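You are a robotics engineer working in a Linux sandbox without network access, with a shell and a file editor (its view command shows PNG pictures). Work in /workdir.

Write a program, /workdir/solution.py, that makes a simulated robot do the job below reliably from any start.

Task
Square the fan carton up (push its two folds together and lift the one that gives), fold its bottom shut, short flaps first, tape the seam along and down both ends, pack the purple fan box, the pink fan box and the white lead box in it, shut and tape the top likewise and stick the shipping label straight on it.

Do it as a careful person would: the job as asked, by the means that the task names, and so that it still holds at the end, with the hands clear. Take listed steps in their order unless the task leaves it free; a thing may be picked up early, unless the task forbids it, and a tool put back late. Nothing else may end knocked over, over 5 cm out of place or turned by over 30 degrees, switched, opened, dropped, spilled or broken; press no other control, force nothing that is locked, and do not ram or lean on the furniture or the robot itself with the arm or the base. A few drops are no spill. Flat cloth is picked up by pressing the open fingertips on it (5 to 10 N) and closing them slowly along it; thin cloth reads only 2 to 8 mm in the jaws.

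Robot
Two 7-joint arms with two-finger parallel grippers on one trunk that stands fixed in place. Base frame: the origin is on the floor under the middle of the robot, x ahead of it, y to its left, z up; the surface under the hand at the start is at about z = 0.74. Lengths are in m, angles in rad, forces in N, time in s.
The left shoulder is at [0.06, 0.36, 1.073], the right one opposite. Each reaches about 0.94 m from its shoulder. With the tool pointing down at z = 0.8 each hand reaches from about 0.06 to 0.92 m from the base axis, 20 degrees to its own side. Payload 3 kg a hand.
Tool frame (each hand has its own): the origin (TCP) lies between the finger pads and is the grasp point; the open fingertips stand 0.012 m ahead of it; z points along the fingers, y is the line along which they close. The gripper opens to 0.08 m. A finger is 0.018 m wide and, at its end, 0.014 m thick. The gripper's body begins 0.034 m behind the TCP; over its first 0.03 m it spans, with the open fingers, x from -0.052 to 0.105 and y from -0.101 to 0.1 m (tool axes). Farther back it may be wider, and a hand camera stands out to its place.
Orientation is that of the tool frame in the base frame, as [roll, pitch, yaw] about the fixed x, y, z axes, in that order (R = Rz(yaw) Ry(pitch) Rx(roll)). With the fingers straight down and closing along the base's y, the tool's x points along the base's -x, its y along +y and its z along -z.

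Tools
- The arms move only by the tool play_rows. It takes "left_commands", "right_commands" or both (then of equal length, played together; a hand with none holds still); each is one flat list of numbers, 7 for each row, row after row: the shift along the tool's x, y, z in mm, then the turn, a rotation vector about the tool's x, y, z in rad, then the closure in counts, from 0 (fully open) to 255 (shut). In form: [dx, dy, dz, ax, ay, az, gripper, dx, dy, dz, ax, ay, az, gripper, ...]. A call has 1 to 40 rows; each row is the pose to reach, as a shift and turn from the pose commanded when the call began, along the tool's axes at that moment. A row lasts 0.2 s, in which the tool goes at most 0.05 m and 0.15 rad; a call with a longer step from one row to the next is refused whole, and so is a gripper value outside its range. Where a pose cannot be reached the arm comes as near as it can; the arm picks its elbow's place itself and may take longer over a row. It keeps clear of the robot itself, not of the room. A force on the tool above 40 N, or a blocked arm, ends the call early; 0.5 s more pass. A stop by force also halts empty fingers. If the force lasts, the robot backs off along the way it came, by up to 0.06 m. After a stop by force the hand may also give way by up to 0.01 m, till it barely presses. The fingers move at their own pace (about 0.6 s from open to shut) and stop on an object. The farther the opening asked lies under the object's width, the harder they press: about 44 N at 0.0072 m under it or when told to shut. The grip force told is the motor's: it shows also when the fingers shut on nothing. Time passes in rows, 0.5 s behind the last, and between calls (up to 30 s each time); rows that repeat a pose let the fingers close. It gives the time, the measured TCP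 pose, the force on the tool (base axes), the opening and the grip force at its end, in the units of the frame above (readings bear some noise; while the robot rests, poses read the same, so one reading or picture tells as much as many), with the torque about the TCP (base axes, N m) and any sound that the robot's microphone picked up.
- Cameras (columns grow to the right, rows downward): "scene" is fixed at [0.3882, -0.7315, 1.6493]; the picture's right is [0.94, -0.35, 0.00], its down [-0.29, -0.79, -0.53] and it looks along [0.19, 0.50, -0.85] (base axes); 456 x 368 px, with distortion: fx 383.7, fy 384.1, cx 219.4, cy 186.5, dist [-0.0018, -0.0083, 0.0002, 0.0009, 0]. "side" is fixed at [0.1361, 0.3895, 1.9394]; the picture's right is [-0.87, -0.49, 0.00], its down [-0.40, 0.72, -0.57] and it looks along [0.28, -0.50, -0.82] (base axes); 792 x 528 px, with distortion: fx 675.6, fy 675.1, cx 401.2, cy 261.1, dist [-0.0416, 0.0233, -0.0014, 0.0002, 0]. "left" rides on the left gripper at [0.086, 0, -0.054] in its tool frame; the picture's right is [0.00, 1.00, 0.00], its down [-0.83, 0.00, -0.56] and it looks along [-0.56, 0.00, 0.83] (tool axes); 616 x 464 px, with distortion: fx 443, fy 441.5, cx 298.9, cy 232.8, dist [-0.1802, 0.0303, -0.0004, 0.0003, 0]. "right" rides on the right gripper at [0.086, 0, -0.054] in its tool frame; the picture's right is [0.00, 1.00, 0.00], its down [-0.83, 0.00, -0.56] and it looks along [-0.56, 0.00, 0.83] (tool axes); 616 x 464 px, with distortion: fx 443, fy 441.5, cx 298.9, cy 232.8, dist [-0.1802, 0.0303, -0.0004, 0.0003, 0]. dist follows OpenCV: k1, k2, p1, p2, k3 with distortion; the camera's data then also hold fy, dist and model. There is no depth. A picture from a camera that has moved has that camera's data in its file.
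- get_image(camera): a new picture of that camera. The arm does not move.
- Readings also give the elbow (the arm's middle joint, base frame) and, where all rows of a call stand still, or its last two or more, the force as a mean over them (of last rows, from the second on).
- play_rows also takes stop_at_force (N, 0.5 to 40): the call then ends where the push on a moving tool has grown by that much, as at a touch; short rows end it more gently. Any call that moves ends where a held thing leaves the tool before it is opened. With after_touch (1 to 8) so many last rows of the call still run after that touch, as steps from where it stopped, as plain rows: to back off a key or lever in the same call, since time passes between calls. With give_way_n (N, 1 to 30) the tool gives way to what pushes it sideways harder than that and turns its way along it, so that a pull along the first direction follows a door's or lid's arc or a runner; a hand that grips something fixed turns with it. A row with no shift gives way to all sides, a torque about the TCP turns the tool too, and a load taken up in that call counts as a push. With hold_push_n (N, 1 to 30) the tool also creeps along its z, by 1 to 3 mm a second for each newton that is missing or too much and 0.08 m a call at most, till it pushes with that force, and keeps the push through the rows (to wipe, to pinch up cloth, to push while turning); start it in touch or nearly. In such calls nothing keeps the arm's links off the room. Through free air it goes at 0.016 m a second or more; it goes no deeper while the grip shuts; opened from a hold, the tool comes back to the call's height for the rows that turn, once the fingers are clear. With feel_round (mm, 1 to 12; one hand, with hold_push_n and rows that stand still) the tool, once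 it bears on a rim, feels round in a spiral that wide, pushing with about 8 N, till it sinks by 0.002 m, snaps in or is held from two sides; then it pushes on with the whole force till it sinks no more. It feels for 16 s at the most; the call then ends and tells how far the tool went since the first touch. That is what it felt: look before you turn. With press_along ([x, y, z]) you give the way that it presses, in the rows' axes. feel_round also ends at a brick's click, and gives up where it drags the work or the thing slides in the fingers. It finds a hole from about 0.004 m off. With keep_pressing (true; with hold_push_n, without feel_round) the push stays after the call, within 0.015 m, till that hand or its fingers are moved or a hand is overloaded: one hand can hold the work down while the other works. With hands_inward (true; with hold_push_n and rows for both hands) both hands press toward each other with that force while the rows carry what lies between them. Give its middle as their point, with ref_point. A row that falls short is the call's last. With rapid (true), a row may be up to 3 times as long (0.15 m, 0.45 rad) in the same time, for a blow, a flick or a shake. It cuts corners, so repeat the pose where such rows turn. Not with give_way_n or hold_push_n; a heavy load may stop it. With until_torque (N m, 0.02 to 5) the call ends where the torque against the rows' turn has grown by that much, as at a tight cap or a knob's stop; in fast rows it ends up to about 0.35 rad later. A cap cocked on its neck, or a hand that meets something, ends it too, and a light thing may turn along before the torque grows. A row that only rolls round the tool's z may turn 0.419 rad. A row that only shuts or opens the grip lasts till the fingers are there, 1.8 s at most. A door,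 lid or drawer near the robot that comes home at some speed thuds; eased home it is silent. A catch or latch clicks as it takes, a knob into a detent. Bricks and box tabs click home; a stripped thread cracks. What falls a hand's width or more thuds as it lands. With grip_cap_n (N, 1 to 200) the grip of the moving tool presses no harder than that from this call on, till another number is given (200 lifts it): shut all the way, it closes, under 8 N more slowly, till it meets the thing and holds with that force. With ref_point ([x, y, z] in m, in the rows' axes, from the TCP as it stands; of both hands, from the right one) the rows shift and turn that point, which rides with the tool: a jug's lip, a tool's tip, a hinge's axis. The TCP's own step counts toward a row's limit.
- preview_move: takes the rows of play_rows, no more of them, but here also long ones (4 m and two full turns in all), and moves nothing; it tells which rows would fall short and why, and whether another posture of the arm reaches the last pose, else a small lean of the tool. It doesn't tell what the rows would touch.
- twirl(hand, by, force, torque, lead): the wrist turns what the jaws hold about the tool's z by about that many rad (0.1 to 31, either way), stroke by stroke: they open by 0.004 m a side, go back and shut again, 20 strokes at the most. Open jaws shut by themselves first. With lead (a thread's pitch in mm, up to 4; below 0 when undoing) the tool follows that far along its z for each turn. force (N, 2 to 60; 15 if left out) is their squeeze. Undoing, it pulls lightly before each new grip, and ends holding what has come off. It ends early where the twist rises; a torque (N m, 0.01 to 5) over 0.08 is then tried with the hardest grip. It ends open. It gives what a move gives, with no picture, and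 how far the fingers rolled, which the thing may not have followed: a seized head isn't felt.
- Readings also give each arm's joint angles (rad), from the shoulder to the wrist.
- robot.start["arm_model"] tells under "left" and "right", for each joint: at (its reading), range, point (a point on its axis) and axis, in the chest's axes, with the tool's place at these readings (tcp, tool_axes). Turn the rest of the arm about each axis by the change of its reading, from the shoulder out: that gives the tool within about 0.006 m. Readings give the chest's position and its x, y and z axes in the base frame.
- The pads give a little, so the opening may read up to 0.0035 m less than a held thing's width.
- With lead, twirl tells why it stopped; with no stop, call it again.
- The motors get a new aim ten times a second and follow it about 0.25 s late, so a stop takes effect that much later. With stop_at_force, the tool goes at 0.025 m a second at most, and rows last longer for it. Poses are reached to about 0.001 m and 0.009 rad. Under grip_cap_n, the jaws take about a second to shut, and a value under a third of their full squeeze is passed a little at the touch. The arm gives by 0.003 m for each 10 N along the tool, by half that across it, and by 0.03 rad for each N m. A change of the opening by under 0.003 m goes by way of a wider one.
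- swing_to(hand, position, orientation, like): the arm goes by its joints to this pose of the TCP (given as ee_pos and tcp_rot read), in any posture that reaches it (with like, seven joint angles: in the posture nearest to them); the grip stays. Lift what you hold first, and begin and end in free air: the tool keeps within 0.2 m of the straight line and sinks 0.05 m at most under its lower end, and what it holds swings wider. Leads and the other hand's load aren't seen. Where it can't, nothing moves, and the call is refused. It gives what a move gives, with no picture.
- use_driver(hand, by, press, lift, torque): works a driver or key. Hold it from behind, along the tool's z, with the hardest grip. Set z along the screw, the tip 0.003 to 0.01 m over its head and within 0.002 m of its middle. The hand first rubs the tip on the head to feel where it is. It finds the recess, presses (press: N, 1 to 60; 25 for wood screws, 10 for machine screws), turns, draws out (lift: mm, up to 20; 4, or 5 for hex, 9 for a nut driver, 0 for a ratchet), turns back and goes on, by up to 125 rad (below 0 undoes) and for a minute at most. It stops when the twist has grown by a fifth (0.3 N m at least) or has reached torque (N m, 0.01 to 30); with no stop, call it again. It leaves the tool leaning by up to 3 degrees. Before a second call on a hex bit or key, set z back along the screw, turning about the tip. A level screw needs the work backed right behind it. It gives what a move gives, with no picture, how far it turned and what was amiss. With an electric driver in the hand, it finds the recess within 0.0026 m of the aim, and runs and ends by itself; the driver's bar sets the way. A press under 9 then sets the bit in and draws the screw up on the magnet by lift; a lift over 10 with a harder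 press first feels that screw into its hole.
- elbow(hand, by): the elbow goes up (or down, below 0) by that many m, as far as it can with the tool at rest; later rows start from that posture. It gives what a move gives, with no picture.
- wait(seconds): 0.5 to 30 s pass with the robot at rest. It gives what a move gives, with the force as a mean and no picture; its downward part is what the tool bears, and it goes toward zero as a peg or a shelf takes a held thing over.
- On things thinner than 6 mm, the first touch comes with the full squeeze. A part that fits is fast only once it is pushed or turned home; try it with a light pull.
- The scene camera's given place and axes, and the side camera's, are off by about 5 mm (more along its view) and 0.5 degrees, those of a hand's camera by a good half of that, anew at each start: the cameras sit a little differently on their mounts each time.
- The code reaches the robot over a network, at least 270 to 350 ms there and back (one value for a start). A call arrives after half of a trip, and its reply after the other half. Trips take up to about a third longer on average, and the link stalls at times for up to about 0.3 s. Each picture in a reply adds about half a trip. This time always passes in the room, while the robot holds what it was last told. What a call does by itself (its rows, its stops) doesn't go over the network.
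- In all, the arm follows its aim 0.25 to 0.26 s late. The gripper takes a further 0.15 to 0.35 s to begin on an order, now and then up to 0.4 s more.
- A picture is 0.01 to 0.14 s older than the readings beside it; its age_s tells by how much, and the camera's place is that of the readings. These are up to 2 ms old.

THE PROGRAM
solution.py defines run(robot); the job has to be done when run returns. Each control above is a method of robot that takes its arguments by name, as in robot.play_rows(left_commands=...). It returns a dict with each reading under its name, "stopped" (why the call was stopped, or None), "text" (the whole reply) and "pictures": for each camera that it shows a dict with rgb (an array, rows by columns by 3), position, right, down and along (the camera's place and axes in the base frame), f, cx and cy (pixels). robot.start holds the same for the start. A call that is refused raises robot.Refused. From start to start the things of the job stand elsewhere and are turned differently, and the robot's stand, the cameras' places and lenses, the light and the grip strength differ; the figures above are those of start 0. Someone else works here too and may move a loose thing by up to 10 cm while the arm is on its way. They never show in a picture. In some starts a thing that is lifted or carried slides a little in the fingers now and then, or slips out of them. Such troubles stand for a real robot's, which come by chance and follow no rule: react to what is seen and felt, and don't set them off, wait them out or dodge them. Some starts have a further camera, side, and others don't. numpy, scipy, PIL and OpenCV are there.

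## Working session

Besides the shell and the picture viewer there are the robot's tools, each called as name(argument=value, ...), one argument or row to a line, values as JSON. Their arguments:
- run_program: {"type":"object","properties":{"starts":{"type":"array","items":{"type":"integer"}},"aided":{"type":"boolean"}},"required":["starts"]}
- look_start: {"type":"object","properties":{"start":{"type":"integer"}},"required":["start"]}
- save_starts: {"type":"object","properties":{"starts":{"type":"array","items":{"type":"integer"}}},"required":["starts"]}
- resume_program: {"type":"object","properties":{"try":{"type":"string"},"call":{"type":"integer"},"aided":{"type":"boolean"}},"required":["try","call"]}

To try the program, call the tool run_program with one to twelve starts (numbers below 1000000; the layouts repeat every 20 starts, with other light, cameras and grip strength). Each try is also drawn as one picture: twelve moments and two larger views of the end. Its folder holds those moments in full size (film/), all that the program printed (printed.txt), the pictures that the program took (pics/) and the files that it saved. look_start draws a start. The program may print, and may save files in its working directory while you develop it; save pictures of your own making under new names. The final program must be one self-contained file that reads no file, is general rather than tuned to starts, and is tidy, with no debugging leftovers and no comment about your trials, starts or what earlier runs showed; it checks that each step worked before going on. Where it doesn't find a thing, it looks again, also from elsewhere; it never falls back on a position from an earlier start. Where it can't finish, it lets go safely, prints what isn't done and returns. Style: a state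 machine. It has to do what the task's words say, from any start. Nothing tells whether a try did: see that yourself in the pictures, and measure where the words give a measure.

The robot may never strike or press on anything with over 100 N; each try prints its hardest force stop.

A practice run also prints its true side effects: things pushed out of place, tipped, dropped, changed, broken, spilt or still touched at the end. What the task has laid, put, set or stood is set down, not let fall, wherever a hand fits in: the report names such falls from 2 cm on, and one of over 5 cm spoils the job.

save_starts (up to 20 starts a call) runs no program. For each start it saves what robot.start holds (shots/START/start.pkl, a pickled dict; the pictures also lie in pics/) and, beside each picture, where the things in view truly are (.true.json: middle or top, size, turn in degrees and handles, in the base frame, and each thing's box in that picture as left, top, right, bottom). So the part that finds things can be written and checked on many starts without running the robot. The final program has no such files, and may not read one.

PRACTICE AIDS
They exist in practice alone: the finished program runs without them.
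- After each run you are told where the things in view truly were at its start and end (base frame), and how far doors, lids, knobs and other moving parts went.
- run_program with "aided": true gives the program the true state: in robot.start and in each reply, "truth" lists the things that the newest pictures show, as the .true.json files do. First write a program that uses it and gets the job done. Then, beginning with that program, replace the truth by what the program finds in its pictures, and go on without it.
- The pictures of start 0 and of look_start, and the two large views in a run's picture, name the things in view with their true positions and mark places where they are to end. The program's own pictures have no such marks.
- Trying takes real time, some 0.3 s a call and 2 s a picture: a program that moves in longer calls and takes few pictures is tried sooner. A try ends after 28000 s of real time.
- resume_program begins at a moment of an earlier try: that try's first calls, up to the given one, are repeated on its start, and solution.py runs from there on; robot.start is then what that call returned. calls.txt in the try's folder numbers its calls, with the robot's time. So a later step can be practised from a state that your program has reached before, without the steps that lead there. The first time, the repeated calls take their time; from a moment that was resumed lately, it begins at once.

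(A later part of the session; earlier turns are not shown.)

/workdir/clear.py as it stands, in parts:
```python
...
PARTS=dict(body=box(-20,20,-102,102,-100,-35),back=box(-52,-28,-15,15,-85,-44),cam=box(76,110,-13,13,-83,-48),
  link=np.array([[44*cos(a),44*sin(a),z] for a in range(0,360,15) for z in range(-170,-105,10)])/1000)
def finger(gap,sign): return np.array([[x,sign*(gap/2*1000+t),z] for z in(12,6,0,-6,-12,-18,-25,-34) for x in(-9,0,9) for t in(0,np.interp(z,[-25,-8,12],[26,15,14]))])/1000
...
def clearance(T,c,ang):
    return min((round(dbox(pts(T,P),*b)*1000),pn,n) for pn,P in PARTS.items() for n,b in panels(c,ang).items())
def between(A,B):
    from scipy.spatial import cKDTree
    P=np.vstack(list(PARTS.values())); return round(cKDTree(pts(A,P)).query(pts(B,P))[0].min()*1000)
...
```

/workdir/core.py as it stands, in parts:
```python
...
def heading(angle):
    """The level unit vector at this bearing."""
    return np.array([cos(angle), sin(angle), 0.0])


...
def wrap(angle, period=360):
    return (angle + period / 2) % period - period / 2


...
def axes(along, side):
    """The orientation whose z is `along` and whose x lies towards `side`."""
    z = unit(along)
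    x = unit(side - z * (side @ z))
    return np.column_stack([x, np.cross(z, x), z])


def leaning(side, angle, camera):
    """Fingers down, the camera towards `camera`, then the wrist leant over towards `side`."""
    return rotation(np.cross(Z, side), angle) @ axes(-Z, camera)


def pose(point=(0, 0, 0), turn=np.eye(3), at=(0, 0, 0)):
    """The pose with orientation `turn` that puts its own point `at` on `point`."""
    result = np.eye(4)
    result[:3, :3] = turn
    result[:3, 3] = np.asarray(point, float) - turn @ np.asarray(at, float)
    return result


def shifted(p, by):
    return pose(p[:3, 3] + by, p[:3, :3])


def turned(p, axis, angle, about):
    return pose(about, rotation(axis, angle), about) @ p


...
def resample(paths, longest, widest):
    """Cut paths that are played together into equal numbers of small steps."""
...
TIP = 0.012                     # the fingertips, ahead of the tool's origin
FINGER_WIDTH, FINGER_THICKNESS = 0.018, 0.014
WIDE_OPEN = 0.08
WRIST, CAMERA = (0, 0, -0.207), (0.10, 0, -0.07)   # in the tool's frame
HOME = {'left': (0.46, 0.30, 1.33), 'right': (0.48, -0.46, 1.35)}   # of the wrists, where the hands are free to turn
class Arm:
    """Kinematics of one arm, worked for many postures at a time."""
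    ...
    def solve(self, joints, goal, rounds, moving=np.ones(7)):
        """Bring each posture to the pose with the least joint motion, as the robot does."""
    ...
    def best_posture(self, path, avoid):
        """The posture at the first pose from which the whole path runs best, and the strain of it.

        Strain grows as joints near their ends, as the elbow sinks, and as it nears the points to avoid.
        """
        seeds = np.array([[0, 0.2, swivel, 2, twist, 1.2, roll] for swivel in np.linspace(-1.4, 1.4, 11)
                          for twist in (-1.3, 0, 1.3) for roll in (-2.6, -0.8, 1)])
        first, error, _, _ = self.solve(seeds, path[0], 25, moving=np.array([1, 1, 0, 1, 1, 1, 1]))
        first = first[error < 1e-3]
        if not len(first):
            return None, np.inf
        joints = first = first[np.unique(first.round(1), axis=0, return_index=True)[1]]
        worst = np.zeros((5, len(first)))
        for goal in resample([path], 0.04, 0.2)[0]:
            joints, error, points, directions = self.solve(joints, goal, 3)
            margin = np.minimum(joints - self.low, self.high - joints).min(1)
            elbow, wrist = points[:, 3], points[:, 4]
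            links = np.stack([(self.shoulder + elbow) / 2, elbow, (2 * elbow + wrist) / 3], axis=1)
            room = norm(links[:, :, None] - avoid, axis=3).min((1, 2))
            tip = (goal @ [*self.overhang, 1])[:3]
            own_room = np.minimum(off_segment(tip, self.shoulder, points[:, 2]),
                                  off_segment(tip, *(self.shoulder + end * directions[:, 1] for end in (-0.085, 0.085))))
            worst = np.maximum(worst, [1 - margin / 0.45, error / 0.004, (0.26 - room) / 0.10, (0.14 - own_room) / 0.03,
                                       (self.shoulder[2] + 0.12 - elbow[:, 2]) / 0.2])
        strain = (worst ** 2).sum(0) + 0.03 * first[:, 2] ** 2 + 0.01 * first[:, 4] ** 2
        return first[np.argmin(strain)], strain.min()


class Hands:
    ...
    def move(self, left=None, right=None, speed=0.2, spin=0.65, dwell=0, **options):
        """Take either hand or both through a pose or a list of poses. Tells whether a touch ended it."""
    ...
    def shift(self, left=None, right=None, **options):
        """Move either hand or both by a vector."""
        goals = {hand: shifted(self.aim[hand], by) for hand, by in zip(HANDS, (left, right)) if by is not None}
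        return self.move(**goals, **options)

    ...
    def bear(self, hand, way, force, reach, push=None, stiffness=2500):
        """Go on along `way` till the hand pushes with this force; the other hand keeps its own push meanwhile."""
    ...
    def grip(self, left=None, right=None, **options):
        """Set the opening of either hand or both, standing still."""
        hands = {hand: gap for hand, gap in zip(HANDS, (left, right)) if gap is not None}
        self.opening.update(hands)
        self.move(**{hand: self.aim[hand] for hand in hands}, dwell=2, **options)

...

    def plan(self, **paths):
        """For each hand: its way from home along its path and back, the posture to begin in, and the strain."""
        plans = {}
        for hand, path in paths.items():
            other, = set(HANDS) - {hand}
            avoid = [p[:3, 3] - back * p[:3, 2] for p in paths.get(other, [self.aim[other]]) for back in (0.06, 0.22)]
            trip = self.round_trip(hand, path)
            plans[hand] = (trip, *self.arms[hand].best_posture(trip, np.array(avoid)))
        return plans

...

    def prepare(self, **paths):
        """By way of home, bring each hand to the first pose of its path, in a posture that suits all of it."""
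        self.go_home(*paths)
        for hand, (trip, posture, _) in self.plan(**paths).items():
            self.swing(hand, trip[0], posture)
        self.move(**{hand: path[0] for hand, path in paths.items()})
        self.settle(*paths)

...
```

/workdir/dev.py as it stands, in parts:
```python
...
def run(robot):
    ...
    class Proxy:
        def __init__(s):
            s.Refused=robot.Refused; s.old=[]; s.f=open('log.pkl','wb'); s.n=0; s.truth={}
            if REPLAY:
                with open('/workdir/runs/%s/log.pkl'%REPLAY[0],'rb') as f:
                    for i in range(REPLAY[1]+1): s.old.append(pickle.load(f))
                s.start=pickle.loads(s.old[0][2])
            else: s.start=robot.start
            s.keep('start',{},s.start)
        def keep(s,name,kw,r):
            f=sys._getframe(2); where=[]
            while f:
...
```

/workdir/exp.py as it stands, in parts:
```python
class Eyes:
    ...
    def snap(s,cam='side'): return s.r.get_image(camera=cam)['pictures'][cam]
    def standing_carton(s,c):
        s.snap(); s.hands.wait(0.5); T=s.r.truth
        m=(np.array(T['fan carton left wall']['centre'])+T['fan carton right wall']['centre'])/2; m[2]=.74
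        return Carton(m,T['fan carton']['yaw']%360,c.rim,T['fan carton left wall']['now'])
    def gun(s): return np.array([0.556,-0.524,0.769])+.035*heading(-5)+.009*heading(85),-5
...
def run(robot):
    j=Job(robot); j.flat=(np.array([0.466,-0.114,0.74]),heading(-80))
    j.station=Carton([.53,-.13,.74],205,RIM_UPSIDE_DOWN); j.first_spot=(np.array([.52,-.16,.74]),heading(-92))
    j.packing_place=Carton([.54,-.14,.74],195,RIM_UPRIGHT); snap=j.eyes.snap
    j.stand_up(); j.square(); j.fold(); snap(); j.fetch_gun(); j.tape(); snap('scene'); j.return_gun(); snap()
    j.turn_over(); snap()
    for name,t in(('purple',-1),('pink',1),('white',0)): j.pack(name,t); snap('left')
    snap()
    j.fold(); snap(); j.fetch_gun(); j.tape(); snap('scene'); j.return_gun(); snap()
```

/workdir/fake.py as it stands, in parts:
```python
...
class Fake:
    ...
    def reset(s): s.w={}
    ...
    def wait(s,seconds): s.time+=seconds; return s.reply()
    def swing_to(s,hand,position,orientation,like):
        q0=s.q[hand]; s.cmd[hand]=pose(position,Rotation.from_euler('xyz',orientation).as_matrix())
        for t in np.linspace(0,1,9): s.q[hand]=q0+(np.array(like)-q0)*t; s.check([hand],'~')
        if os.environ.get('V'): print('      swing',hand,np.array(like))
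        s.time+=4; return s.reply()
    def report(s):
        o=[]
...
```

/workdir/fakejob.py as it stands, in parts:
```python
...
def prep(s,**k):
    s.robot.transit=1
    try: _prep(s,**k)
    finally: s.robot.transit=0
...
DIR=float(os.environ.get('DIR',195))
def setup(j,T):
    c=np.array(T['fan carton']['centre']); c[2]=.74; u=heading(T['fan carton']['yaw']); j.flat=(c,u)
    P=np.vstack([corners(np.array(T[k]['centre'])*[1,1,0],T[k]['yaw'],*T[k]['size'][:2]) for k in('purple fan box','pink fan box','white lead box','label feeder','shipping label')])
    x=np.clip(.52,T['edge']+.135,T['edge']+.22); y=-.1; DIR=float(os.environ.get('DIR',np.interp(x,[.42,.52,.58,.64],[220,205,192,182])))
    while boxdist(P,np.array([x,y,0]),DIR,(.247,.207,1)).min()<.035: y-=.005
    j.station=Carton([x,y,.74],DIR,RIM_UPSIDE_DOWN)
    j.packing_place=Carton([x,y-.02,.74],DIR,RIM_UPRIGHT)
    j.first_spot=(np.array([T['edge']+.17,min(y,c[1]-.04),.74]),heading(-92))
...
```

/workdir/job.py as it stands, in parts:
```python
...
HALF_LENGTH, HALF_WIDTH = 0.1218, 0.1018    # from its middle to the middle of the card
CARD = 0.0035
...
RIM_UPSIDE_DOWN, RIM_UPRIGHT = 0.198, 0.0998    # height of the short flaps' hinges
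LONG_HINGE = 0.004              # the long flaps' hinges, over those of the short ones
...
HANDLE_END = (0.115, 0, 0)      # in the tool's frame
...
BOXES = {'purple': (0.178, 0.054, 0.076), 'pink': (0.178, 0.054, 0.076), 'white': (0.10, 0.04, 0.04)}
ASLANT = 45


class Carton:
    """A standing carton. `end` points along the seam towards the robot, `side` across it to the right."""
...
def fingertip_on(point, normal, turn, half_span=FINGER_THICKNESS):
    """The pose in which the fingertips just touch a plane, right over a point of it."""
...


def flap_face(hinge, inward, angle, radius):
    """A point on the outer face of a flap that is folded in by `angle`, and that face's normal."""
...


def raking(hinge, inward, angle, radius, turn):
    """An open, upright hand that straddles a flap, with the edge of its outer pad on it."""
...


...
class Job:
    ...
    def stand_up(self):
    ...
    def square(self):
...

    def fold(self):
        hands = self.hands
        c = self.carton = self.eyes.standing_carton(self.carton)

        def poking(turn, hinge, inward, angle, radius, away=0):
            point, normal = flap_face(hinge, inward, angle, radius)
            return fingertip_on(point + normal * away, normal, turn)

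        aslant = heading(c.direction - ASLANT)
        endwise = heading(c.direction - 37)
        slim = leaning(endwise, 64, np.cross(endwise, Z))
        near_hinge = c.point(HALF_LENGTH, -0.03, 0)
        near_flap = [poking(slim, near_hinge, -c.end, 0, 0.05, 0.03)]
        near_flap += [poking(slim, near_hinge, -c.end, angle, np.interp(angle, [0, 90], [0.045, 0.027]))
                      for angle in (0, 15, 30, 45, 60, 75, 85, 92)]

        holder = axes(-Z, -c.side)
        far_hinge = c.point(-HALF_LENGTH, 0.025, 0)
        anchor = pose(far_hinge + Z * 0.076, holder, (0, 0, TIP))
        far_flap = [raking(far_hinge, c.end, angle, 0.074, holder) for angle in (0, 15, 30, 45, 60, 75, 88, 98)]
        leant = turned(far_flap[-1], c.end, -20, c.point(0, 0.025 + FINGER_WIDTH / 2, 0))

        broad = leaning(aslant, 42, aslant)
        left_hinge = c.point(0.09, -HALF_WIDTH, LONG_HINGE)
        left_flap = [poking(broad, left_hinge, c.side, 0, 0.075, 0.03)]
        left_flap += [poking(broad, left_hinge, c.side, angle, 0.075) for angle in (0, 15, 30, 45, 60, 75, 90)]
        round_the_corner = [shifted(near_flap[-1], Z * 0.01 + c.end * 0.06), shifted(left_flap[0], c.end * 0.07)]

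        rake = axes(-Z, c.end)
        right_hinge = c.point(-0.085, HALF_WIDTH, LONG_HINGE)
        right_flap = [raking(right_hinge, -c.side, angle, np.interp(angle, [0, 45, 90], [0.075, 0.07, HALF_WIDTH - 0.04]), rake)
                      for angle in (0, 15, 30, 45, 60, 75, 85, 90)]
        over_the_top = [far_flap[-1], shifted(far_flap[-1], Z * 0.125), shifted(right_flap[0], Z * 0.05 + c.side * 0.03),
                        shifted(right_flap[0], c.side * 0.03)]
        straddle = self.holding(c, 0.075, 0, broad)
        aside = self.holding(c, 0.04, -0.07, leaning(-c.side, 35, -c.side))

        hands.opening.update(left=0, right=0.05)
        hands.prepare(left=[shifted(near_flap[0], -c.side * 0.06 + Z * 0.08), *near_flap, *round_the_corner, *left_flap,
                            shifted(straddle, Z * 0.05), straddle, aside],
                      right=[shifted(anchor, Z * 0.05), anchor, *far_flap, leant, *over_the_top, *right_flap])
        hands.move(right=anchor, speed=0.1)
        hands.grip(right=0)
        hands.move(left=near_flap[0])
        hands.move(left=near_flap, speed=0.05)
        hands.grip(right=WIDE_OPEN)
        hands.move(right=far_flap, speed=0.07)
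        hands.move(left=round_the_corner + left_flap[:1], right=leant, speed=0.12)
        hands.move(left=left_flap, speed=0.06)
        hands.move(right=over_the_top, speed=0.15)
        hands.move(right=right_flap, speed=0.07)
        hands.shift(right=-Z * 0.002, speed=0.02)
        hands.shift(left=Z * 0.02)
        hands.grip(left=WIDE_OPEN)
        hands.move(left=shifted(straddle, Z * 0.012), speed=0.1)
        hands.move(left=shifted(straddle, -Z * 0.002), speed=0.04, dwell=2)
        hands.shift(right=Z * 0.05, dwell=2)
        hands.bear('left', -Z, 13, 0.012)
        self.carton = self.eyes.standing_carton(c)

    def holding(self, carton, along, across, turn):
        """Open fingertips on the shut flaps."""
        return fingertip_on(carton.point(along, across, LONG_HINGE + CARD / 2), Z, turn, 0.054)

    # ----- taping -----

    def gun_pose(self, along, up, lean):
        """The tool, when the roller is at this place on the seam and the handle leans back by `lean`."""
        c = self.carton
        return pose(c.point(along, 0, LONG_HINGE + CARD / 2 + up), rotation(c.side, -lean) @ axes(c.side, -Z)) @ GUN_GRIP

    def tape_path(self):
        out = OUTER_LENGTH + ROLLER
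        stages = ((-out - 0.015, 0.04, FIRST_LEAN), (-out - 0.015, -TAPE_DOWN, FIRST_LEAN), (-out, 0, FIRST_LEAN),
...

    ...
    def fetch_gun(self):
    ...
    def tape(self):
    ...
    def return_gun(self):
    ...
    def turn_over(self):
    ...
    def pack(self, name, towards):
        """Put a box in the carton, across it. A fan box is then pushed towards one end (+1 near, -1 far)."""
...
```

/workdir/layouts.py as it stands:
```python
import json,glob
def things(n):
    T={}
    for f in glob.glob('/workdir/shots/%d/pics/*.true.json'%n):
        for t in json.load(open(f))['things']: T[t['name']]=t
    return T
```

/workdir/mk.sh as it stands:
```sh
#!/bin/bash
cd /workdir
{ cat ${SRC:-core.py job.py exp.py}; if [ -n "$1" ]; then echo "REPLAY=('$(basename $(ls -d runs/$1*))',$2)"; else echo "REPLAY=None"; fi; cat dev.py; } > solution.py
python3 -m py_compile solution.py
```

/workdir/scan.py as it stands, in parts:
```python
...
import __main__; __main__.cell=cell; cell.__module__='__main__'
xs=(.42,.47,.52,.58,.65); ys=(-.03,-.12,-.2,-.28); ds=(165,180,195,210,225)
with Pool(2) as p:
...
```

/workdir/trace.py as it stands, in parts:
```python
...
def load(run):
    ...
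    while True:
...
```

View /workdir/v/a.jpg

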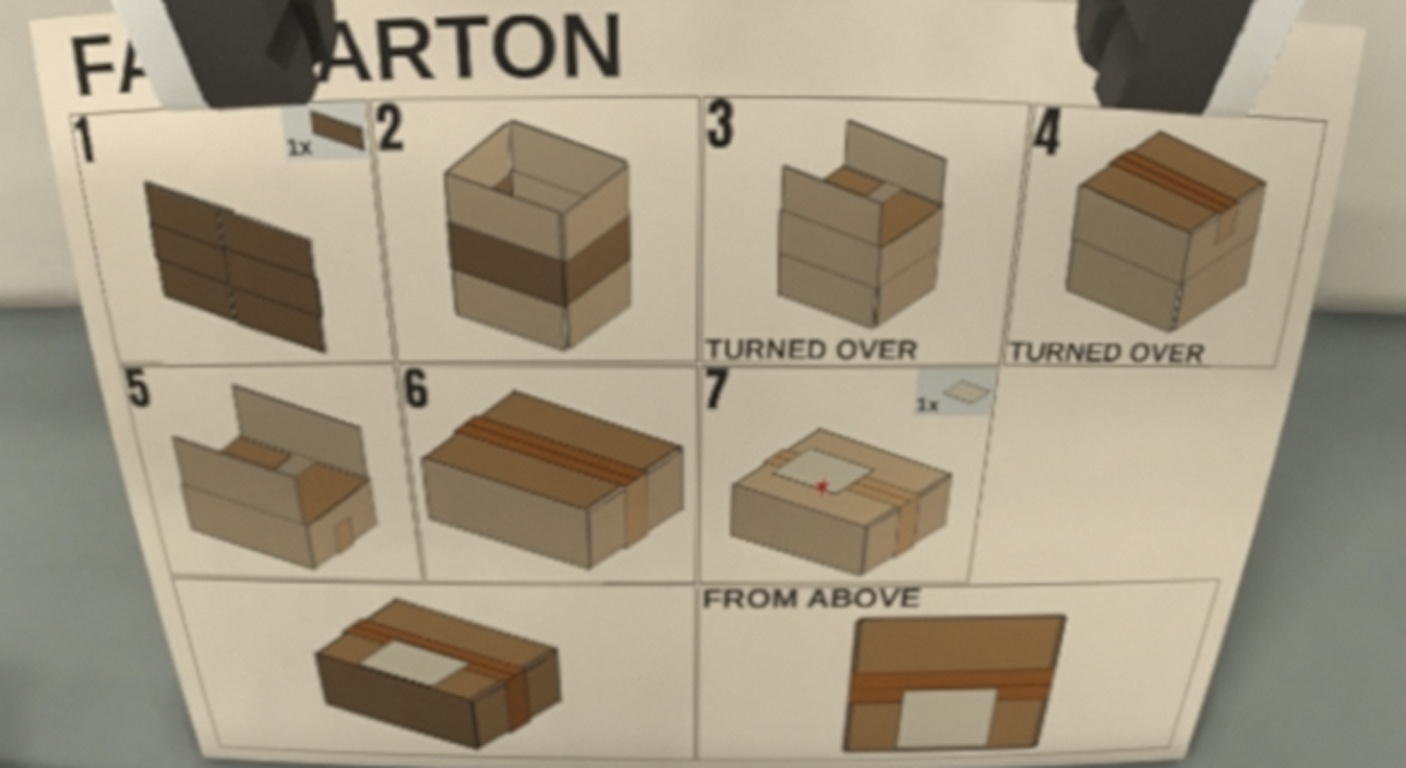

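```bash
cd /workdir && cat > t.py <<'E'
import sys; A=sys.argv[1:]; sys.argv=sys.argv[:1]; __name__='x'
exec(open('fake.py').read())
def cell(rim,x,y,d):
    r=Fake(6); r.obs={}; j=r.job=Job(r); j.carton=Carton([x,y,.74],d,rim)
    pr=r.play_rows; n=[0]
    def f(**k):
        o=pr(**k); n[0]+=1
        if 'left_commands' in k:
            w=r.w; print('   ',n[0],r.q['left'].round(1),'E%.0f'%(w['lE'][0]*1000),'J%.2f %s'%w['lJ']) if w['lJ'][0]<.1 else 0; r.reset()
        return o
    r.play_rows=f; print(x,y,d); j.fold()
for a in((.52,-.12,210),(.52,-.2,195),(.58,-.12,195),(.47,-.2,225),(.65,-.12,195),(.42,-.12,210)): cell(RIM_UPRIGHT,*a)
print(Fake(6).arms['left'].low,Fake(6).arms['left'].high)
E
OMP_NUM_THREADS=1 python3 -W ignore t.py
```

```text
0.52 -0.12 210
    2 [-0.3 -1.7  1.7  2.4  1.3  0.6 -1. ] E-5 J0.00 j2
    5 [-0.5 -1.7  1.8  2.2  1.2  0.4 -0.8] E-8 J0.00 j2
    6 [-0.7 -1.7  2.   2.1  1.3  0.2 -1. ] E-2 J0.00 j2
    9 [-0.4 -1.4  1.7  2.5  1.7  0.6 -0.1] E-3 J0.00 j2
0.52 -0.2 195
    2 [ 2.1  0.7 -0.7  2.2  1.5 -0.6 -2. ] E-74 J0.00 j6
    5 [ 2.   1.  -0.6  1.9  1.6 -0.6 -2. ] E-1 J0.00 j6
    6 [ 1.9  1.  -0.6  2.   1.2 -0.5 -1.6] E-0 J0.02 j6
    9 [ 2.3  0.6 -1.1  2.3  2.   0.  -1.1] E-0 J0.06 j6
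0.58 -0.12 195
    5 [ 2.9 -1.2 -1.8  2.4 -2.6  1.5  0.4] E-12 J0.00 j1
    6 [ 2.8 -1.3 -1.9  2.3 -2.7  1.3  0.4] E-10 J0.00 j1
    9 [ 2.3 -1.7 -1.6  2.6 -2.4  1.4  1.2] E-16 J0.00 j1
    10 [ 2.7 -1.7 -1.7  2.2 -2.5  1.3  1.3] E-1 J0.00 j2
    14 [ 2.7 -1.7 -1.6  2.2 -2.4  1.4  1.3] E-0 J0.01 j2
    15 [ 2.7 -1.7 -1.6  2.2 -2.4  1.4  1.3] E-0 J0.01 j2
    16 [ 2.7 -1.7 -1.6  2.1 -2.4  1.3  1.3] E-1 J0.00 j2
    17 [ 2.7 -1.7 -1.7  2.1 -2.5  1.3  1.3] E-1 J0.00 j2
0.47 -0.2 225
    5 [-0.8 -1.7  1.7  1.6  0.6  0.9 -0.2] E-0 J0.06 j2
    6 [-0.8 -1.7  1.8  1.8  0.6  0.7 -0.2] E-0 J0.04 j2
    9 [-0.4 -1.6  1.7  2.2  1.2  0.9  0.7] E-0 J0.04 j2
    10 [-0.8 -1.6  1.7  1.8  1.2  0.8  0.7] E-0 J0.09 j2
    17 [-0.9 -1.6  1.7  1.7  1.2  0.8  0.7] E-0 J0.09 j2
0.65 -0.12 195
    5 [ 2.8 -1.3 -1.8  2.3 -2.7  1.4  0.3] E-0 J0.06 j1
    6 [ 2.8 -1.4 -1.9  2.1 -2.8  1.2  0.3] E-0 J0.06 j1
    9 [ 2.3 -1.7 -1.6  2.4 -2.3  1.3  1.1] E-4 J0.00 j2
    10 [ 2.7 -1.7 -1.7  2.  -2.4  1.2  1.2] E-1 J0.00 j2
    14 [ 2.7 -1.7 -1.6  2.1 -2.4  1.2  1.2] E-0 J0.02 j2
    15 [ 2.7 -1.7 -1.6  2.1 -2.4  1.2  1.2] E-0 J0.02 j2
    16 [ 2.8 -1.7 -1.6  1.9 -2.4  1.2  1.2] E-0 J0.00 j2
    17 [ 2.8 -1.7 -1.7  1.9 -2.4  1.2  1.2] E-1 J0.00 j2
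0.42 -0.12 210
    2 [-0.1 -1.7  1.7  2.5  1.   0.7 -0.7] E-0 J0.05 j2
    5 [-0.3 -1.7  1.8  2.2  1.   0.6 -0.6] E-3 J0.00 j2
    6 [-0.4 -1.7  2.   2.3  1.2  0.4 -0.7] E-1 J0.00 j2
    9 [-0.1 -1.5  1.7  2.7  1.5  0.7  0.2] E-3 J0.00 j2
[-2.86 -1.73 -2.86  0.5  -2.86 -0.58 -3.65] [2.86 1.73 2.86 3.04 2.86 3.12 2.08]
```

```bash
cd /workdir && cat > t.py <<'E'
import pickle
from clear import *
arm=Arm(pickle.load(open('shots/6/start.pkl','rb')),'left')
rng=np.random.default_rng(0); seeds=rng.uniform(arm.low+.2,arm.high-.2,(300,7)); seeds[:,3]=2
def best(T):
    q,e,P,_=arm.solve(seeds,T,40); ok=(e<1e-3)&(np.abs(q[:,0])<2)
    if not ok.any(): return '  --  '
    q=q[ok]; m=np.minimum(q-arm.low,arm.high-q); i=m.min(1).argmax(); return '%.2f'%m[i].min()+'j%d'%(m[i].argmin()+1)
def poking(turn, hinge, inward, angle, radius, away=0):
    point, normal = flap_face(hinge, inward, angle, radius)
    return fingertip_on(point + normal * away, normal, turn)
for x,y in((.42,-.12),(.47,-.2),(.52,-.12),(.58,-.12),(.58,-.25),(.65,-.15)):
  o=[]
  for d in(180,195,210,225):
    c=Carton([x,y,.74],d,RIM_UPRIGHT); e=heading(d-37); slim=leaning(e,64,np.cross(e,Z)); a=heading(d-45); broad=leaning(a,42,a)
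    o.append(' '.join([best(poking(slim,c.point(HALF_LENGTH,-.03,0),-c.end,92,.027)),best(poking(broad,c.point(.09,-HALF_WIDTH,LONG_HINGE),c.side,90,.075))]))
  print(x,y,' | '.join(o))
E
OMP_NUM_THREADS=1 python3 -W ignore t.py
```

```text
0.42 -0.12 0.36j5 0.56j5 | 0.66j7 0.71j6 | 0.79j4 0.69j6 | 1.01j4 0.77j7
0.47 -0.2 0.39j5 0.72j5 | 0.93j5 0.56j2 | 1.09j4 0.71j2 | 0.97j2 0.71j3
0.52 -0.12 0.14j5 0.60j5 | 0.65j5 0.74j3 | 0.92j4 0.66j2 | 1.11j4 0.75j3
0.58 -0.12 0.06j5 0.65j5 | 0.54j5 0.74j6 | 1.01j4 0.68j6 | 1.06j2 0.79j6
0.58 -0.25 0.32j5 0.76j6 | 0.94j2 0.67j2 | 0.92j2 0.80j6 | 0.74j2 0.68j2
0.65 -0.15 0.06j5 0.84j5 | 0.53j5 0.73j6 | 1.03j5 0.67j2 | 0.91j2 0.77j2
```

```bash
cd /workdir && cat > t.py <<'E'
import pickle
from clear import *
np.set_printoptions(precision=1,suppress=True,linewidth=170)
arm=Arm(pickle.load(open('shots/6/start.pkl','rb')),'left')
rng=np.random.default_rng(0); seeds=rng.uniform(arm.low+.2,arm.high-.2,(400,7)); seeds[:,3]=2
def poking(turn, hinge, inward, angle, radius, away=0):
    point, normal = flap_face(hinge, inward, angle, radius)
    return fingertip_on(point + normal * away, normal, turn)
for x,y,d in((.52,-.12,205),):
    c=Carton([x,y,.74],d,RIM_UPRIGHT); e=heading(d-37); slim=leaning(e,64,np.cross(e,Z)); a=heading(d-45); broad=leaning(a,42,a)
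    for T in poking(slim,c.point(HALF_LENGTH,-.03,0),-c.end,92,.027),poking(broad,c.point(.09,-HALF_WIDTH,LONG_HINGE),c.side,90,.075):
        q,er,P,_=arm.solve(seeds,T,40); ok=(er<1e-3); q=q[ok]; P=P[ok]; m=np.minimum(q-arm.low,arm.high-q).min(1)
        k=np.unique(np.c_[(q[:,0]/.5).round(),q[:,1]>0,q[:,5]>1.5],axis=0,return_index=True)[1]
        for i in k:
            if m[i]<.1 or abs(q[i,0])>2.2: continue
            h=q[i][None]; w=9
            for g in resample([[T,pose(HOME['left'],T[:3,:3],WRIST)]],.03,.1)[0]: h,e2,_,_=arm.solve(h,g,4); w=min(w,np.minimum(h-arm.low,arm.high-h).min())
            print(q[i],'m%.2f'%m[i],'elbow',(P[i,3]*100).round(),'home',h[0],'%.2f'%w)
        print()
E
OMP_NUM_THREADS=1 python3 -W ignore t.py
```

```text
[-1.3 -0.7  2.3  2.2 -1.8  0.5  1.2] m0.55 elbow [  5.  11. 129.] home [-1.8  0.6  2.   2.2 -1.6  0.3 -0.4] 0.55
[-0.9 -1.3  1.8  2.2 -1.1 -0.2  1. ] m0.39 elbow [ -8.   7. 113.] home [-1.1 -0.3  1.   2.1 -1.7 -0.5  0.2] 0.00
[ 0.   0.9  1.1  2.3 -2.3  1.4  0.7] m0.54 elbow [ 33.  28. 124.] home [-1.6  0.9  2.   2.2 -1.7  0.5 -0.5] 0.52
[ 0.3  0.7  0.9  2.2 -2.2  1.2  0.9] m0.69 elbow [ 28.  24. 129.] home [ 0.3 -0.1 -0.2  1.9 -2.8 -0.3  1.1] 0.02
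[ 1.   0.5  0.1  2.2 -2.   0.9  1.1] m0.84 elbow [ 17.  17. 132.] home [-0.4 -0.1  0.3  2.  -2.1 -0.3  0.5] 0.27
[ 1.5  0.5 -0.5  2.2 -1.9  0.7  1.1] m0.86 elbow [ 10.  14. 131.] home [ 1.  -0.3 -0.9  2.2 -1.4  0.  -0.5] 0.59

[-1.2 -0.8  2.4  2.3  0.7 -0.2  0.3] m0.41 elbow [  3.   9. 126.] home [-0.3 -0.4  0.5  2.4  0.7  0.4 -0.7] 0.36
[-0.3  1.5  1.4  2.2 -2.3  1.5  1.7] m0.25 elbow [ 39.  38. 109.] home [-1.3  1.5  2.1  2.3 -1.6  1.4  0.7] 0.20
[ 1.6  0.7 -0.4  2.   1.7 -0.4 -0.8] m0.21 elbow [  9.  10. 126.] home [ 1.7 -0.2 -1.4  1.8  2.9 -0.6 -3.1] 0.00
[ 1.9  0.9 -1.1  1.9 -2.2 -0.3 -3.1] m0.30 elbow [  5.   8. 124.] home [ 2.2  0.  -2.2  1.8 -2.8 -0.6 -3.6] 0.00
```

```bash
cd /workdir && cp scan.txt scan_old.txt && sed -i 's/broad = leaning(aslant, 42, aslant)/broad = leaning(aslant, 42, -aslant)/; s/leaning(-c.side, 35, -c.side)/leaning(-c.side, 48, c.side)/' job.py && cat > t.py <<'E'
from clear import *
c=Carton([.53,-.13,.74],205,RIM_UPSIDE_DOWN)
def poking(turn, hinge, inward, angle, radius, away=0):
    point, normal = flap_face(hinge, inward, angle, radius)
    return fingertip_on(point + normal * away, normal, turn)
aslant=heading(c.direction-45);endwise = heading(c.direction - 37); slim = leaning(endwise, 64, np.cross(endwise, Z))
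holder = axes(-Z, -c.side); far_hinge = c.point(-HALF_LENGTH, 0.025, 0)
R0=raking(far_hinge, c.end, 98, 0.074, holder); R=turned(R0, c.end, -20, c.point(0, 0.025 + FINGER_WIDTH / 2, 0))
for l in (42,36):
  broad = leaning(aslant, l, -aslant)
  A=poking(slim,c.point(HALF_LENGTH,-.03,0),-c.end,92,.027); h=c.point(0.09, -HALF_WIDTH, LONG_HINGE); B=poking(broad,h,c.side,0,.075,.03)
  PARTS['fing']=np.vstack([finger(0,1),finger(0,-1)])
  print([clearance(p,c,dict(near=92,far=95))[0] for p in resample([[A,shifted(A, Z * 0.01 + c.end * 0.06), shifted(B, c.end * 0.07),B]],.015,.15)[0]])
  del PARTS['fing']
  print([clearance(poking(broad,h,c.side,a,.075),c,dict(near=92,far=95,left=a)) for a in (0,15,30,60,90)],between(poking(broad,h,c.side,90,.075),R))
  H=lambda al,ac,t:fingertip_on(c.point(al, ac, LONG_HINGE + CARD / 2), Z, t, 0.054); S=dict(near=90,far=90,left=90,right=90)
  print(clearance(H(.075,0,broad),c,S),clearance(H(.04,-.07,leaning(-c.side,48,c.side)),c,S))
  over=[R,R0,shifted(R0,Z*.125)]; print([between(poking(broad,h,c.side,90,.075),p) for p in resample([over],.03,.15)[0]])
E
python3 t.py; OMP_NUM_THREADS=1 timeout 560 python3 -W ignore scan.py | tee scan.txt
```

```text
[-1, 1, 7, 19, 31, 30, 30, 30, 32, 30, 28, 28, 31, 35, 40, 46, 53, 43, 35, 30, 30, 30]
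[(21, 'body', 'left'), (26, 'body', 'left'), (30, 'body', 'left'), (40, 'body', 'left'), (18, 'back', 'left')] 38
(13, 'back', 'left') (29, 'body', 'left')
[28, 19, 11, 2, 1, 1, 3, 12]
[-1, 1, 7, 19, 31, 29, 29, 28, 29, 30, 28, 28, 31, 35, 40, 46, 53, 43, 34, 30, 30, 30]
[(21, 'body', 'left'), (26, 'body', 'left'), (30, 'body', 'left'), (40, 'body', 'left'), (24, 'back', 'left')] 28
(20, 'back', 'left') (29, 'body', 'left')
[19, 11, 4, 2, 2, 2, 2, 11]
rim 0.198 dirs (165, 180, 195, 210, 225)
0.42 y-0.03 la|lr la|lr la|r  la|l  a|a     y-0.12 la|lr la|lr a|lr  la|l  la|a    y-0.20 la|lr la|lr a|lrc a|.   a|a     y-0.28 l|lrac la|lrac a|c   a|.   a|a  
0.47 y-0.03 la|l  la|lr la|lr la|la a|a     y-0.12 l|lra la|lr a|lr  a|a   a|a     y-0.20 la|lr la|lra a|r   a|a   la|a    y-0.28 l|lr  la|rc a|a   a|la  a|a  
0.52 y-0.03 la|l  la|l  la|,  a|la  la|la   y-0.12 l|lra la|lr a|l   a|a   a|a     y-0.20 l|lr  la|r  a|la  a|a   a|a     y-0.28 l|lra la|lra a|a   a|a   a|a  
0.58 y-0.03 la|l  l|l   a|la  a|la  a|ra    y-0.12 a|l   a|,   la|a  a|a   a|a     y-0.20 lra|lr la|la a|ac  a|a   a|a     y-0.28 l|lr  la|la a|a   a|ac  a|a  
0.65 y-0.03 la|l  a|l   rac|a rac|rac rac|rac   y-0.12 la|l  a|l   a|a   la|lrac a|rac   y-0.20 la|lc la|la a|a   a|rac a|rac   y-0.28 l|l   a|la  a|a   a|ra  la|rac
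rim 0.0998 dirs (165, 180, 195, 210, 225)
0.42 y-0.03 la|lr la|lr la|lr a|l   la|a    y-0.12 l|lra la|r  a|lr  a|,   a|a     y-0.20 la|lr la|lra a|lrc a|,   a|a     y-0.28 la|lr la|lrc a|lc  a|.   la|a 
0.47 y-0.03 la|l  la|lr la|lr a|la  a|a     y-0.12 l|lr  lra|lra a|l   a|la  a|a     y-0.20 la|lrc la|lra a|l   a|la  la|la   y-0.28 l|lrc la|lra a|l   a|a   la|a 
0.52 y-0.03 la|l  la|l  a|,   a|la  a|a     y-0.12 l|lr  la|lr a|l   a|la  a|a     y-0.20 la|lr la|lra a|la  a|la  a|a     y-0.28 l|lr  la|la a|a   a|a   a|a  
0.58 y-0.03 l|l   la|l  a|,   a|la  a|lra   y-0.12 l|la  la|l  a|la  a|la  a|ra    y-0.20 la|l  la|l  la|a  a|a   a|a     y-0.28 l|lr  la|a  la|la a|a   a|a  
0.65 y-0.03 l|la  la|l  la|la ra|lrac ra|rac   y-0.12 l|l   la|l  l|la  la|lrac a|rac   y-0.20 la|la la|la la|a  a|rac a|rac   y-0.28 l|l   la|la a|a   a|rac la|lrac
```

```bash
cd /workdir && python3 - <<'E'
s=open('job.py').read()
a=s.index("    def fold(self):"); b=s.index("    def holding(self")
s=s[:a]+'''    def fold(self):
        hands = self.hands
        c = self.carton = self.eyes.standing_carton(self.carton)

        def poking(hinge, inward, angle, radius, aslant, lean, away=0):
            """Shut fingers on a flap. The hand lies over the near left corner, its narrow side up."""
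            point, normal = flap_face(hinge, inward, angle, radius)
            behind = heading(c.direction - aslant)
            return fingertip_on(point + normal * away, normal, leaning(behind, lean, np.cross(behind, Z)))

        near_hinge = c.point(HALF_LENGTH, -0.03, 0)
        near_flap = [poking(near_hinge, -c.end, 0, 0.05, 37, 64, 0.03)]
        near_flap += [poking(near_hinge, -c.end, angle, np.interp(angle, [0, 90], [0.045, 0.027]), 37, 64)
                      for angle in (0, 15, 30, 45, 60, 75, 85, 92)]

        holder = axes(-Z, -c.side)
        far_hinge = c.point(-HALF_LENGTH, 0.025, 0)
        anchor = pose(far_hinge + Z * 0.076, holder, (0, 0, TIP))
        far_flap = [raking(far_hinge, c.end, angle, 0.074, holder) for angle in (0, 15, 30, 45, 60, 75, 88, 98)]
        leant = turned(far_flap[-1], c.end, -20, c.point(0, 0.025 + FINGER_WIDTH / 2, 0))

        left_hinge = c.point(0.098, -HALF_WIDTH, LONG_HINGE)
        left_flap = [poking(left_hinge, c.side, 0, 0.068, 45, 58, 0.03)]
        left_flap += [poking(left_hinge, c.side, angle, 0.068, 45, np.interp(angle, [0, 90], [58, 40]))
                      for angle in (0, 15, 30, 45, 60, 75, 90)]
        round_the_corner = [shifted(near_flap[-1], Z * 0.015 + c.end * 0.055), shifted(left_flap[0], c.end * 0.05)]

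        rake = axes(-Z, c.end)
        right_hinge = c.point(-0.085, HALF_WIDTH, LONG_HINGE)
        right_flap = [raking(right_hinge, -c.side, angle, np.interp(angle, [0, 45, 90], [0.075, 0.07, HALF_WIDTH - 0.04]), rake)
                      for angle in (0, 15, 30, 45, 60, 75, 85, 90)]
        over_the_top = [shifted(leant, Z * 0.02), shifted(far_flap[-1], Z * 0.125 + c.side * 0.03),
                        shifted(right_flap[0], Z * 0.05 + c.side * 0.03), shifted(right_flap[0], c.side * 0.03)]
        straddle, aside = self.holds()

        hands.opening.update(left=0, right=0.05)
        hands.prepare(left=[shifted(near_flap[0], -c.side * 0.06 + Z * 0.08), *near_flap, *round_the_corner, *left_flap],
                      right=[shifted(anchor, Z * 0.05), anchor, *far_flap, leant, *over_the_top, *right_flap])
        hands.move(right=anchor, speed=0.1)
        hands.grip(right=0)
        hands.move(left=near_flap[0])
        hands.move(left=near_flap, speed=0.05)
        hands.grip(right=WIDE_OPEN)
        hands.move(right=far_flap, speed=0.07)
        hands.move(left=round_the_corner + left_flap[:1], right=leant, speed=0.12)
        hands.move(left=left_flap, speed=0.06)
        hands.move(right=over_the_top, speed=0.15)
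        hands.move(right=right_flap, speed=0.07)
        hands.shift(right=-Z * 0.002, speed=0.02)
        hands.shift(left=Z * 0.04 - c.side * 0.04)
        hands.opening['left'] = WIDE_OPEN
        hands.prepare(left=[shifted(straddle, Z * 0.04), straddle, aside], clear_of=self.tape_path())
        hands.move(left=shifted(straddle, Z * 0.012), speed=0.1)
        hands.move(left=shifted(straddle, -Z * 0.002), speed=0.04, dwell=2)
        hands.shift(right=Z * 0.05, dwell=2)
        hands.bear('left', -Z, 13, 0.012)
        self.carton = self.eyes.standing_carton(c)

    def holds(self):
        """The left hand's open fingertips on both long flaps, and on the left one beside the tape's way."""
        c = self.carton
        aslant = heading(c.direction - 45)
        return [fingertip_on(c.point(along, across, LONG_HINGE + CARD / 2), Z, leaning(side, lean, side), 0.054)
                for along, across, side, lean in ((0.075, 0, aslant, 38), (0.04, -0.07, -c.side, 35))]
'''+s[s.index("\n    # ----- taping"):]
s=s.replace("aside = self.holding(c, 0.04, -0.07, leaning(-c.side, 48, c.side))","aside = self.holds()[1]").replace("ASLANT = 45\n","")
open('job.py','w').write(s)
s=open('core.py').read()
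s=s.replace('''    def plan(self, **paths):''','''    def plan(self, clear_of=(), **paths):''')
s=s.replace('''for p in paths.get(other, [self.aim[other]]) for back''','''for p in paths.get(other, [self.aim[other], *clear_of]) for back''')
s=s.replace('''    def prepare(self, **paths):''','''    def prepare(self, clear_of=(), **paths):''').replace("self.plan(**paths).items()","self.plan(clear_of, **paths).items()")
s=s.replace("for twist in (-1.3, 0, 1.3) for roll in (-2.6, -0.8, 1)])","for twist in (-2, -0.7, 0.7, 2) for roll in (-2.6, -0.8, 1)])").replace("np.linspace(-1.4, 1.4, 11)","np.linspace(-1.8, 1.8, 13)")
open('core.py','w').write(s)
s=open('scan.py').read()
s=s.replace("ds=(165,180,195,210,225)","ds=(185,195,205,215,225)")
open('scan.py','w').write(s)
E
OMP_NUM_THREADS=1 timeout 560 python3 -W ignore scan.py | tee scan.txt
```

```text
rim 0.198 dirs (185, 195, 205, 215, 225)
0.42 y-0.03 lc|ra lac|r lac|r ac|,  ac|.    y-0.12 c|r   c|ra  ac|a  ac|.  ac|.    y-0.20 c|rac c|rac c|,   ac|.  ac|.    y-0.28 c|rc  c|c   c|.   ac|.  ac|. 
0.47 y-0.03 lc|r  c|r   ac|,  ac|.  ac|.    y-0.12 c|r   c|ra  c|.   ac|l  ac|.    y-0.20 c|ra  c|r   c|.   ac|.  ac|a    y-0.28 c|r   c|.   c|.   ac|.  ac|a 
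0.52 y-0.03 c|,   c|,   c|.   ac|.  ac|l    y-0.12 c|r   c|.   c|.   c|.   ac|a    y-0.20 c|r   c|.   c|.   ac|a  ac|a    y-0.28 c|,   c|.   c|.   ac|a  ac|a 
0.58 y-0.03 c|.   c|.   c|.   c|.   ac|ra   y-0.12 c|.   c|.   c|.   c|.   ac|ra   y-0.20 c|.   c|.   c|a   c|a   ac|a    y-0.28 c|.   c|ac  c|ac  ac|ac ac|a 
0.65 y-0.03 rc|.  rc|.  rc|rac rac|rac rac|rac   y-0.12 c|.   c|.   c|rac c|rac ac|rac   y-0.20 c|.   c|a   c|rac c|rac ac|rac   y-0.28 c|a   c|a   c|rac ac|ra lac|lrac
rim 0.0998 dirs (185, 195, 205, 215, 225)
0.42 y-0.03 lac|r lac|r ac|r  ac|.  ac|l    y-0.12 ac|ra c|ra  ac|r  ac|.  lac|l   y-0.20 c|rac c|rc  ac|c  ac|.  ac|,    y-0.28 c|rc  c|c   ac|.  ac|.  ac|. 
0.47 y-0.03 lac|r lac|r ac|.  ac|.  ac|,    y-0.12 lac|ra c|r   c|.   ac|.  ac|.    y-0.20 c|ra  c|,   c|.   ac|.  ac|.    y-0.28 c|r   c|.   ac|.  ac|.  ac|. 
0.52 y-0.03 lac|, ac|.  ac|.  ac|.  ac|,    y-0.12 lc|r  c|.   c|.   ac|.  lac|,   y-0.20 lc|,  c|.   c|.   c|a   ac|a    y-0.28 c|.   c|.   c|.   ac|.  ac|a 
0.58 y-0.03 lc|.  lc|.  c|.   c|.   ac|rac   y-0.12 c|.   c|.   c|.   c|.   ac|ra   y-0.20 lc|.  c|.   c|.   c|a   ac|a    y-0.28 lc|.  c|.   c|a   c|a   ac|a 
0.65 y-0.03 lc|.  c|.   c|rac rc|ra rac|rac   y-0.12 lc|.  lc|.  c|rac c|rac c|rac   y-0.20 lc|.  c|.   c|rac c|rac c|rac   y-0.28 c|.   c|.   c|rac c|rac lac|lrac
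```

```bash
cd /workdir && sed -i "s/    s.robot.transit=1/    s.robot.transit=1\n    if 'clear_of' in k: s.robot.open=False/" fakejob.py && cat > t.py <<'E'
import sys; A=sys.argv[1:]; sys.argv=sys.argv[:1]; __name__='x'
exec(open('fake.py').read())
def cell(rim,x,y,d):
    r=Fake(6); r.obs={}; j=r.job=Job(r); j.carton=Carton([x,y,.74],d,rim)
    for nm in('play_rows','swing_to'):
      def mk(pr):
        def f(**k):
            o=pr(**k); w=r.report()
            if w:
                fr=sys._getframe(1)
                while fr.f_code.co_name not in('fold','tape'): fr=fr.f_back
                print('   ',open('job.py').read().split('\n')[fr.f_lineno-1].strip()[6:40],'|',w)
            return o
        return f
      setattr(r,nm,mk(getattr(r,nm)))
    print(x,y,d); j.fold(); r.gun=True; j.hands.arms['right'].overhang=HANDLE_END; j.tape()
for a in((.47,-.12,215),(.42,-.2,215),(.52,-.2,215),(.58,-.25,200),(.65,-.2,195)): cell(RIM_UPSIDE_DOWN,*a)
E
OMP_NUM_THREADS=1 python3 -W ignore t.py
```

```text
0.47 -0.12 215
    move(right=over_the_top, speed=0.1 | HH 0.013 l37/body
    prepare(left=[shifted(straddle, Z  | AA 0.017 l37/9
    prepare(left=[shifted(straddle, Z  | AA 0.006 l68/9; HH -0.005 r66/fing
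    shift(left=Z * 0.04) | lE -0.006 [ 0.39 -0.08  1.  ]
0.42 -0.2 215
    move(right=over_the_top, speed=0.1 | HH 0.013 l37/body
    prepare(left=[shifted(straddle, Z  | AA 0.024 l37/9
    prepare(left=[shifted(straddle, Z  | AA 0.011 l68/9; HH -0.005 r66/fing
0.52 -0.2 215
    move(right=over_the_top, speed=0.1 | HH 0.013 l37/body
    prepare(left=[shifted(straddle, Z  | AA 0.021 l37/9
    prepare(left=[shifted(straddle, Z  | AA 0.013 l68/9; HH 0.009 r66/fing
    prepare(right=path) | AA 0.012 r117/11~
    prepare(right=path) | AA 0.011 r123/11
0.58 -0.25 200
    move(right=over_the_top, speed=0.1 | HH 0.013 l37/body
    prepare(right=path) | rC 0.004 carton:93~; AA -0.013 r119/10~; HH -0.020 r97/body~
    prepare(right=path) | AA 0.004 r123/11
0.65 -0.2 195
    move(right=over_the_top, speed=0.1 | HH 0.013 l37/body
    prepare(right=path) | AA 0.015 r117/10
```

```bash
cd /workdir && python3 - <<'E'
s=open('job.py').read()
s=s.replace("hands.prepare(left=[shifted(straddle, Z * 0.04), straddle, aside]","hands.prepare(left=[straddle @ pose(-Z * 0.11), straddle, aside]")
s=s.replace("        hands.move(left=shifted(straddle, Z * 0.012), speed=0.1)","        hands.move(left=shifted(straddle, Z * 0.012), speed=0.12)")
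open('job.py','w').write(s)
s=open('exp.py').read()
s=s.replace("return Carton(m,T['fan carton']['yaw']%360,c.rim,T['fan carton left wall']['now'])","w=T['fan carton left wall']['now']\n        return Carton(m,c.direction+wrap(T['fan carton']['yaw']-c.direction,180),c.rim,w if c.rim>.15 else 180-w)")
a=s.index("    j.stand_up()")
s=s[:a]+"""    if FROM==0:
        j.stand_up(); j.square(); j.fold(); snap(); j.fetch_gun(); j.tape(); snap('scene'); j.return_gun(); snap()
        j.turn_over()
    j.carton=j.packing_place
    if FROM<=1:
        for name,t in(('purple',-1),('pink',1),('white',0)): j.pack(name,t); snap('left')
    if FROM<=2:
        j.fold(); snap(); j.fetch_gun(); j.tape(); snap('scene'); j.return_gun(); snap()
FROM=1
"""
open('exp.py','w').write(s)
E
./mk.sh; sed -n 119,123p runs/034_start6/calls.txt | cut -c1-100; sed -i "s/^def setup(j,T):/def setup(j,T):\n    global DIR/" fakejob.py; DIR=195 PH="purple pink white fold fetch_gun tape" OMP_NUM_THREADS=1 python3 -W ignore fake.py 6
```

```text
119 284.5 s play_rows
120 288.1 s play_rows
121 288.4 s get_image
122 288.9 s get_image
123 290.5 s wait
 6 st [ 0.52 -0.1 ] d0.65
     purple: AA 0.013 l12/9; HH -0.007 r64/body
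     pink: AA 0.013 l12/9; HH -0.007 r64/body
     white: lC 0.004 carton:9; AA 0.022 r64/11
     fold: HH 0.013 l37/body
```

```bash
cd /workdir && python3 - <<'E'
s=open('dev.py').read()
s=s.replace("            else: s.start=robot.start\n","""            else:
                s.start=robot.start
                if 'arm_model' not in s.start: s.start=dict(s.start,arm_model=pickle.load(open('/workdir/shots/6/start.pkl','rb'))['arm_model'])
""")
open('dev.py','w').write(s)
E
./mk.sh
```

```text
(no output)
```

resume_program(
  try="034_start6",
  call=120,
  aided=true,
)

```text
start 6: the program ran to its end; ended at 358 s after 38 calls; force stops 8, the hardest at 65 N; side effects: pk carton on the floor; pk lilac on the floor; pk pink is still touched; pk lilac was dropped, not set down; purple fan box was let fall 72 cm into its place; picture: runs/035_start6/film.png
truly, at the start (base frame, m): fan carton middle [0.466, -0.114, 0.742], turned -80.0 degrees; purple fan box middle [0.504, 0.168, 0.778], turned -97.0 degrees; fan carton inside top [0.422, -0.122, 0.843], turned -80.0 degrees; pink fan box middle [0.569, 0.271, 0.778], turned 77.0 degrees; white lead box middle [0.448, 0.082, 0.76], turned -79.0 degrees; shipping label middle [0.679, 0.138, 0.815], turned -103.0 degrees; fan carton back top flap middle [0.601, -0.292, 0.753], turned to 0.0 degrees (shut 90.0, open 0.0); label feeder middle [0.704, 0.132, 0.777], turned -103.0 degrees; leaflet middle [0.853, -0.303, 0.873], turned -93.0 degrees; fan carton back wall middle [0.502, -0.31, 0.753], turned to 178.0 degrees (shut 90.0, open 0.0); fan carton front top flap middle [0.566, -0.096, 0.742], turned to 0.0 degrees (shut 90.0, open 0.0); fan carton left top flap middle [0.558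, -0.077, 0.749], turned to 0.0 degrees (shut 90.0, open 0.0); new impeller middle [0.523, 0.465, 0.752], turned -90.0 degrees; fan carton left wall middle [0.462, -0.094, 0.749], turned to 2.0 degrees (shut 90.0, open 0.0); red scrap tray middle [0.648, 0.425, 0.755], turned -90.0 degrees; fan carton back bottom flap middle [0.402, -0.328, 0.753], turned to 0.0 degrees (shut 90.0, open 0.0)
truly, at the end (base frame, m): purple fan box middle [0.276, -0.347, 0.051], turned -84.0 degrees; fan carton inside top [0.24, -0.299, 0.103], turned -87.0 degrees; pink fan box middle [0.261, -0.264, 0.898], turned 115.0 degrees; white lead box middle [0.448, 0.082, 0.76], turned -79.0 degrees; shipping label middle [0.679, 0.138, 0.815], turned -103.0 degrees; red tape gun middle [0.556, -0.524, 0.769], turned -5.0 degrees; leaflet middle [0.853, -0.303, 0.873], turned -93.0 degrees
truly, parts that move: fan carton back top flap turns from 90 (shut) to 0 (open) degrees: 0 at the start, -7.6 to 8.1 on the way, -4.3 at the end; fan carton back wall turns from 90 (shut) to 0 (open) degrees: 178 at the start, 45 to 178 on the way, 111.8 at the end; fan carton front top flap turns from 90 (shut) to 0 (open) degrees: 0 at the start, -1.8 to 8.2 on the way, 1.2 at the end; fan carton left top flap turns from 90 (shut) to 0 (open) degrees: 0 at the start, -1.3 to 0.5 on the way, 0.5 at the end; fan carton left wall turns from 90 (shut) to 0 (open) degrees: 2 at the start, 2 to 135 on the way, 68.2 at the end; fan carton back bottom flap turns from 90 (shut) to 0 (open) degrees: 0 at the start, -113.4 to 7.7 on the way, -46 at the end; fan carton left bottom flap turns from 90 (shut) to 0 (open) degrees: 0 at the start, -2.4 to 10.7 on the way, 1.5 at the end; fan carton front bottom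 flap turns from 90 (shut) to 0 (open) degrees: 0 at the start, -6.8 to 1.5 on the way, -0.1 at the end
#37 ABORT a move was cut short: out of reach
```

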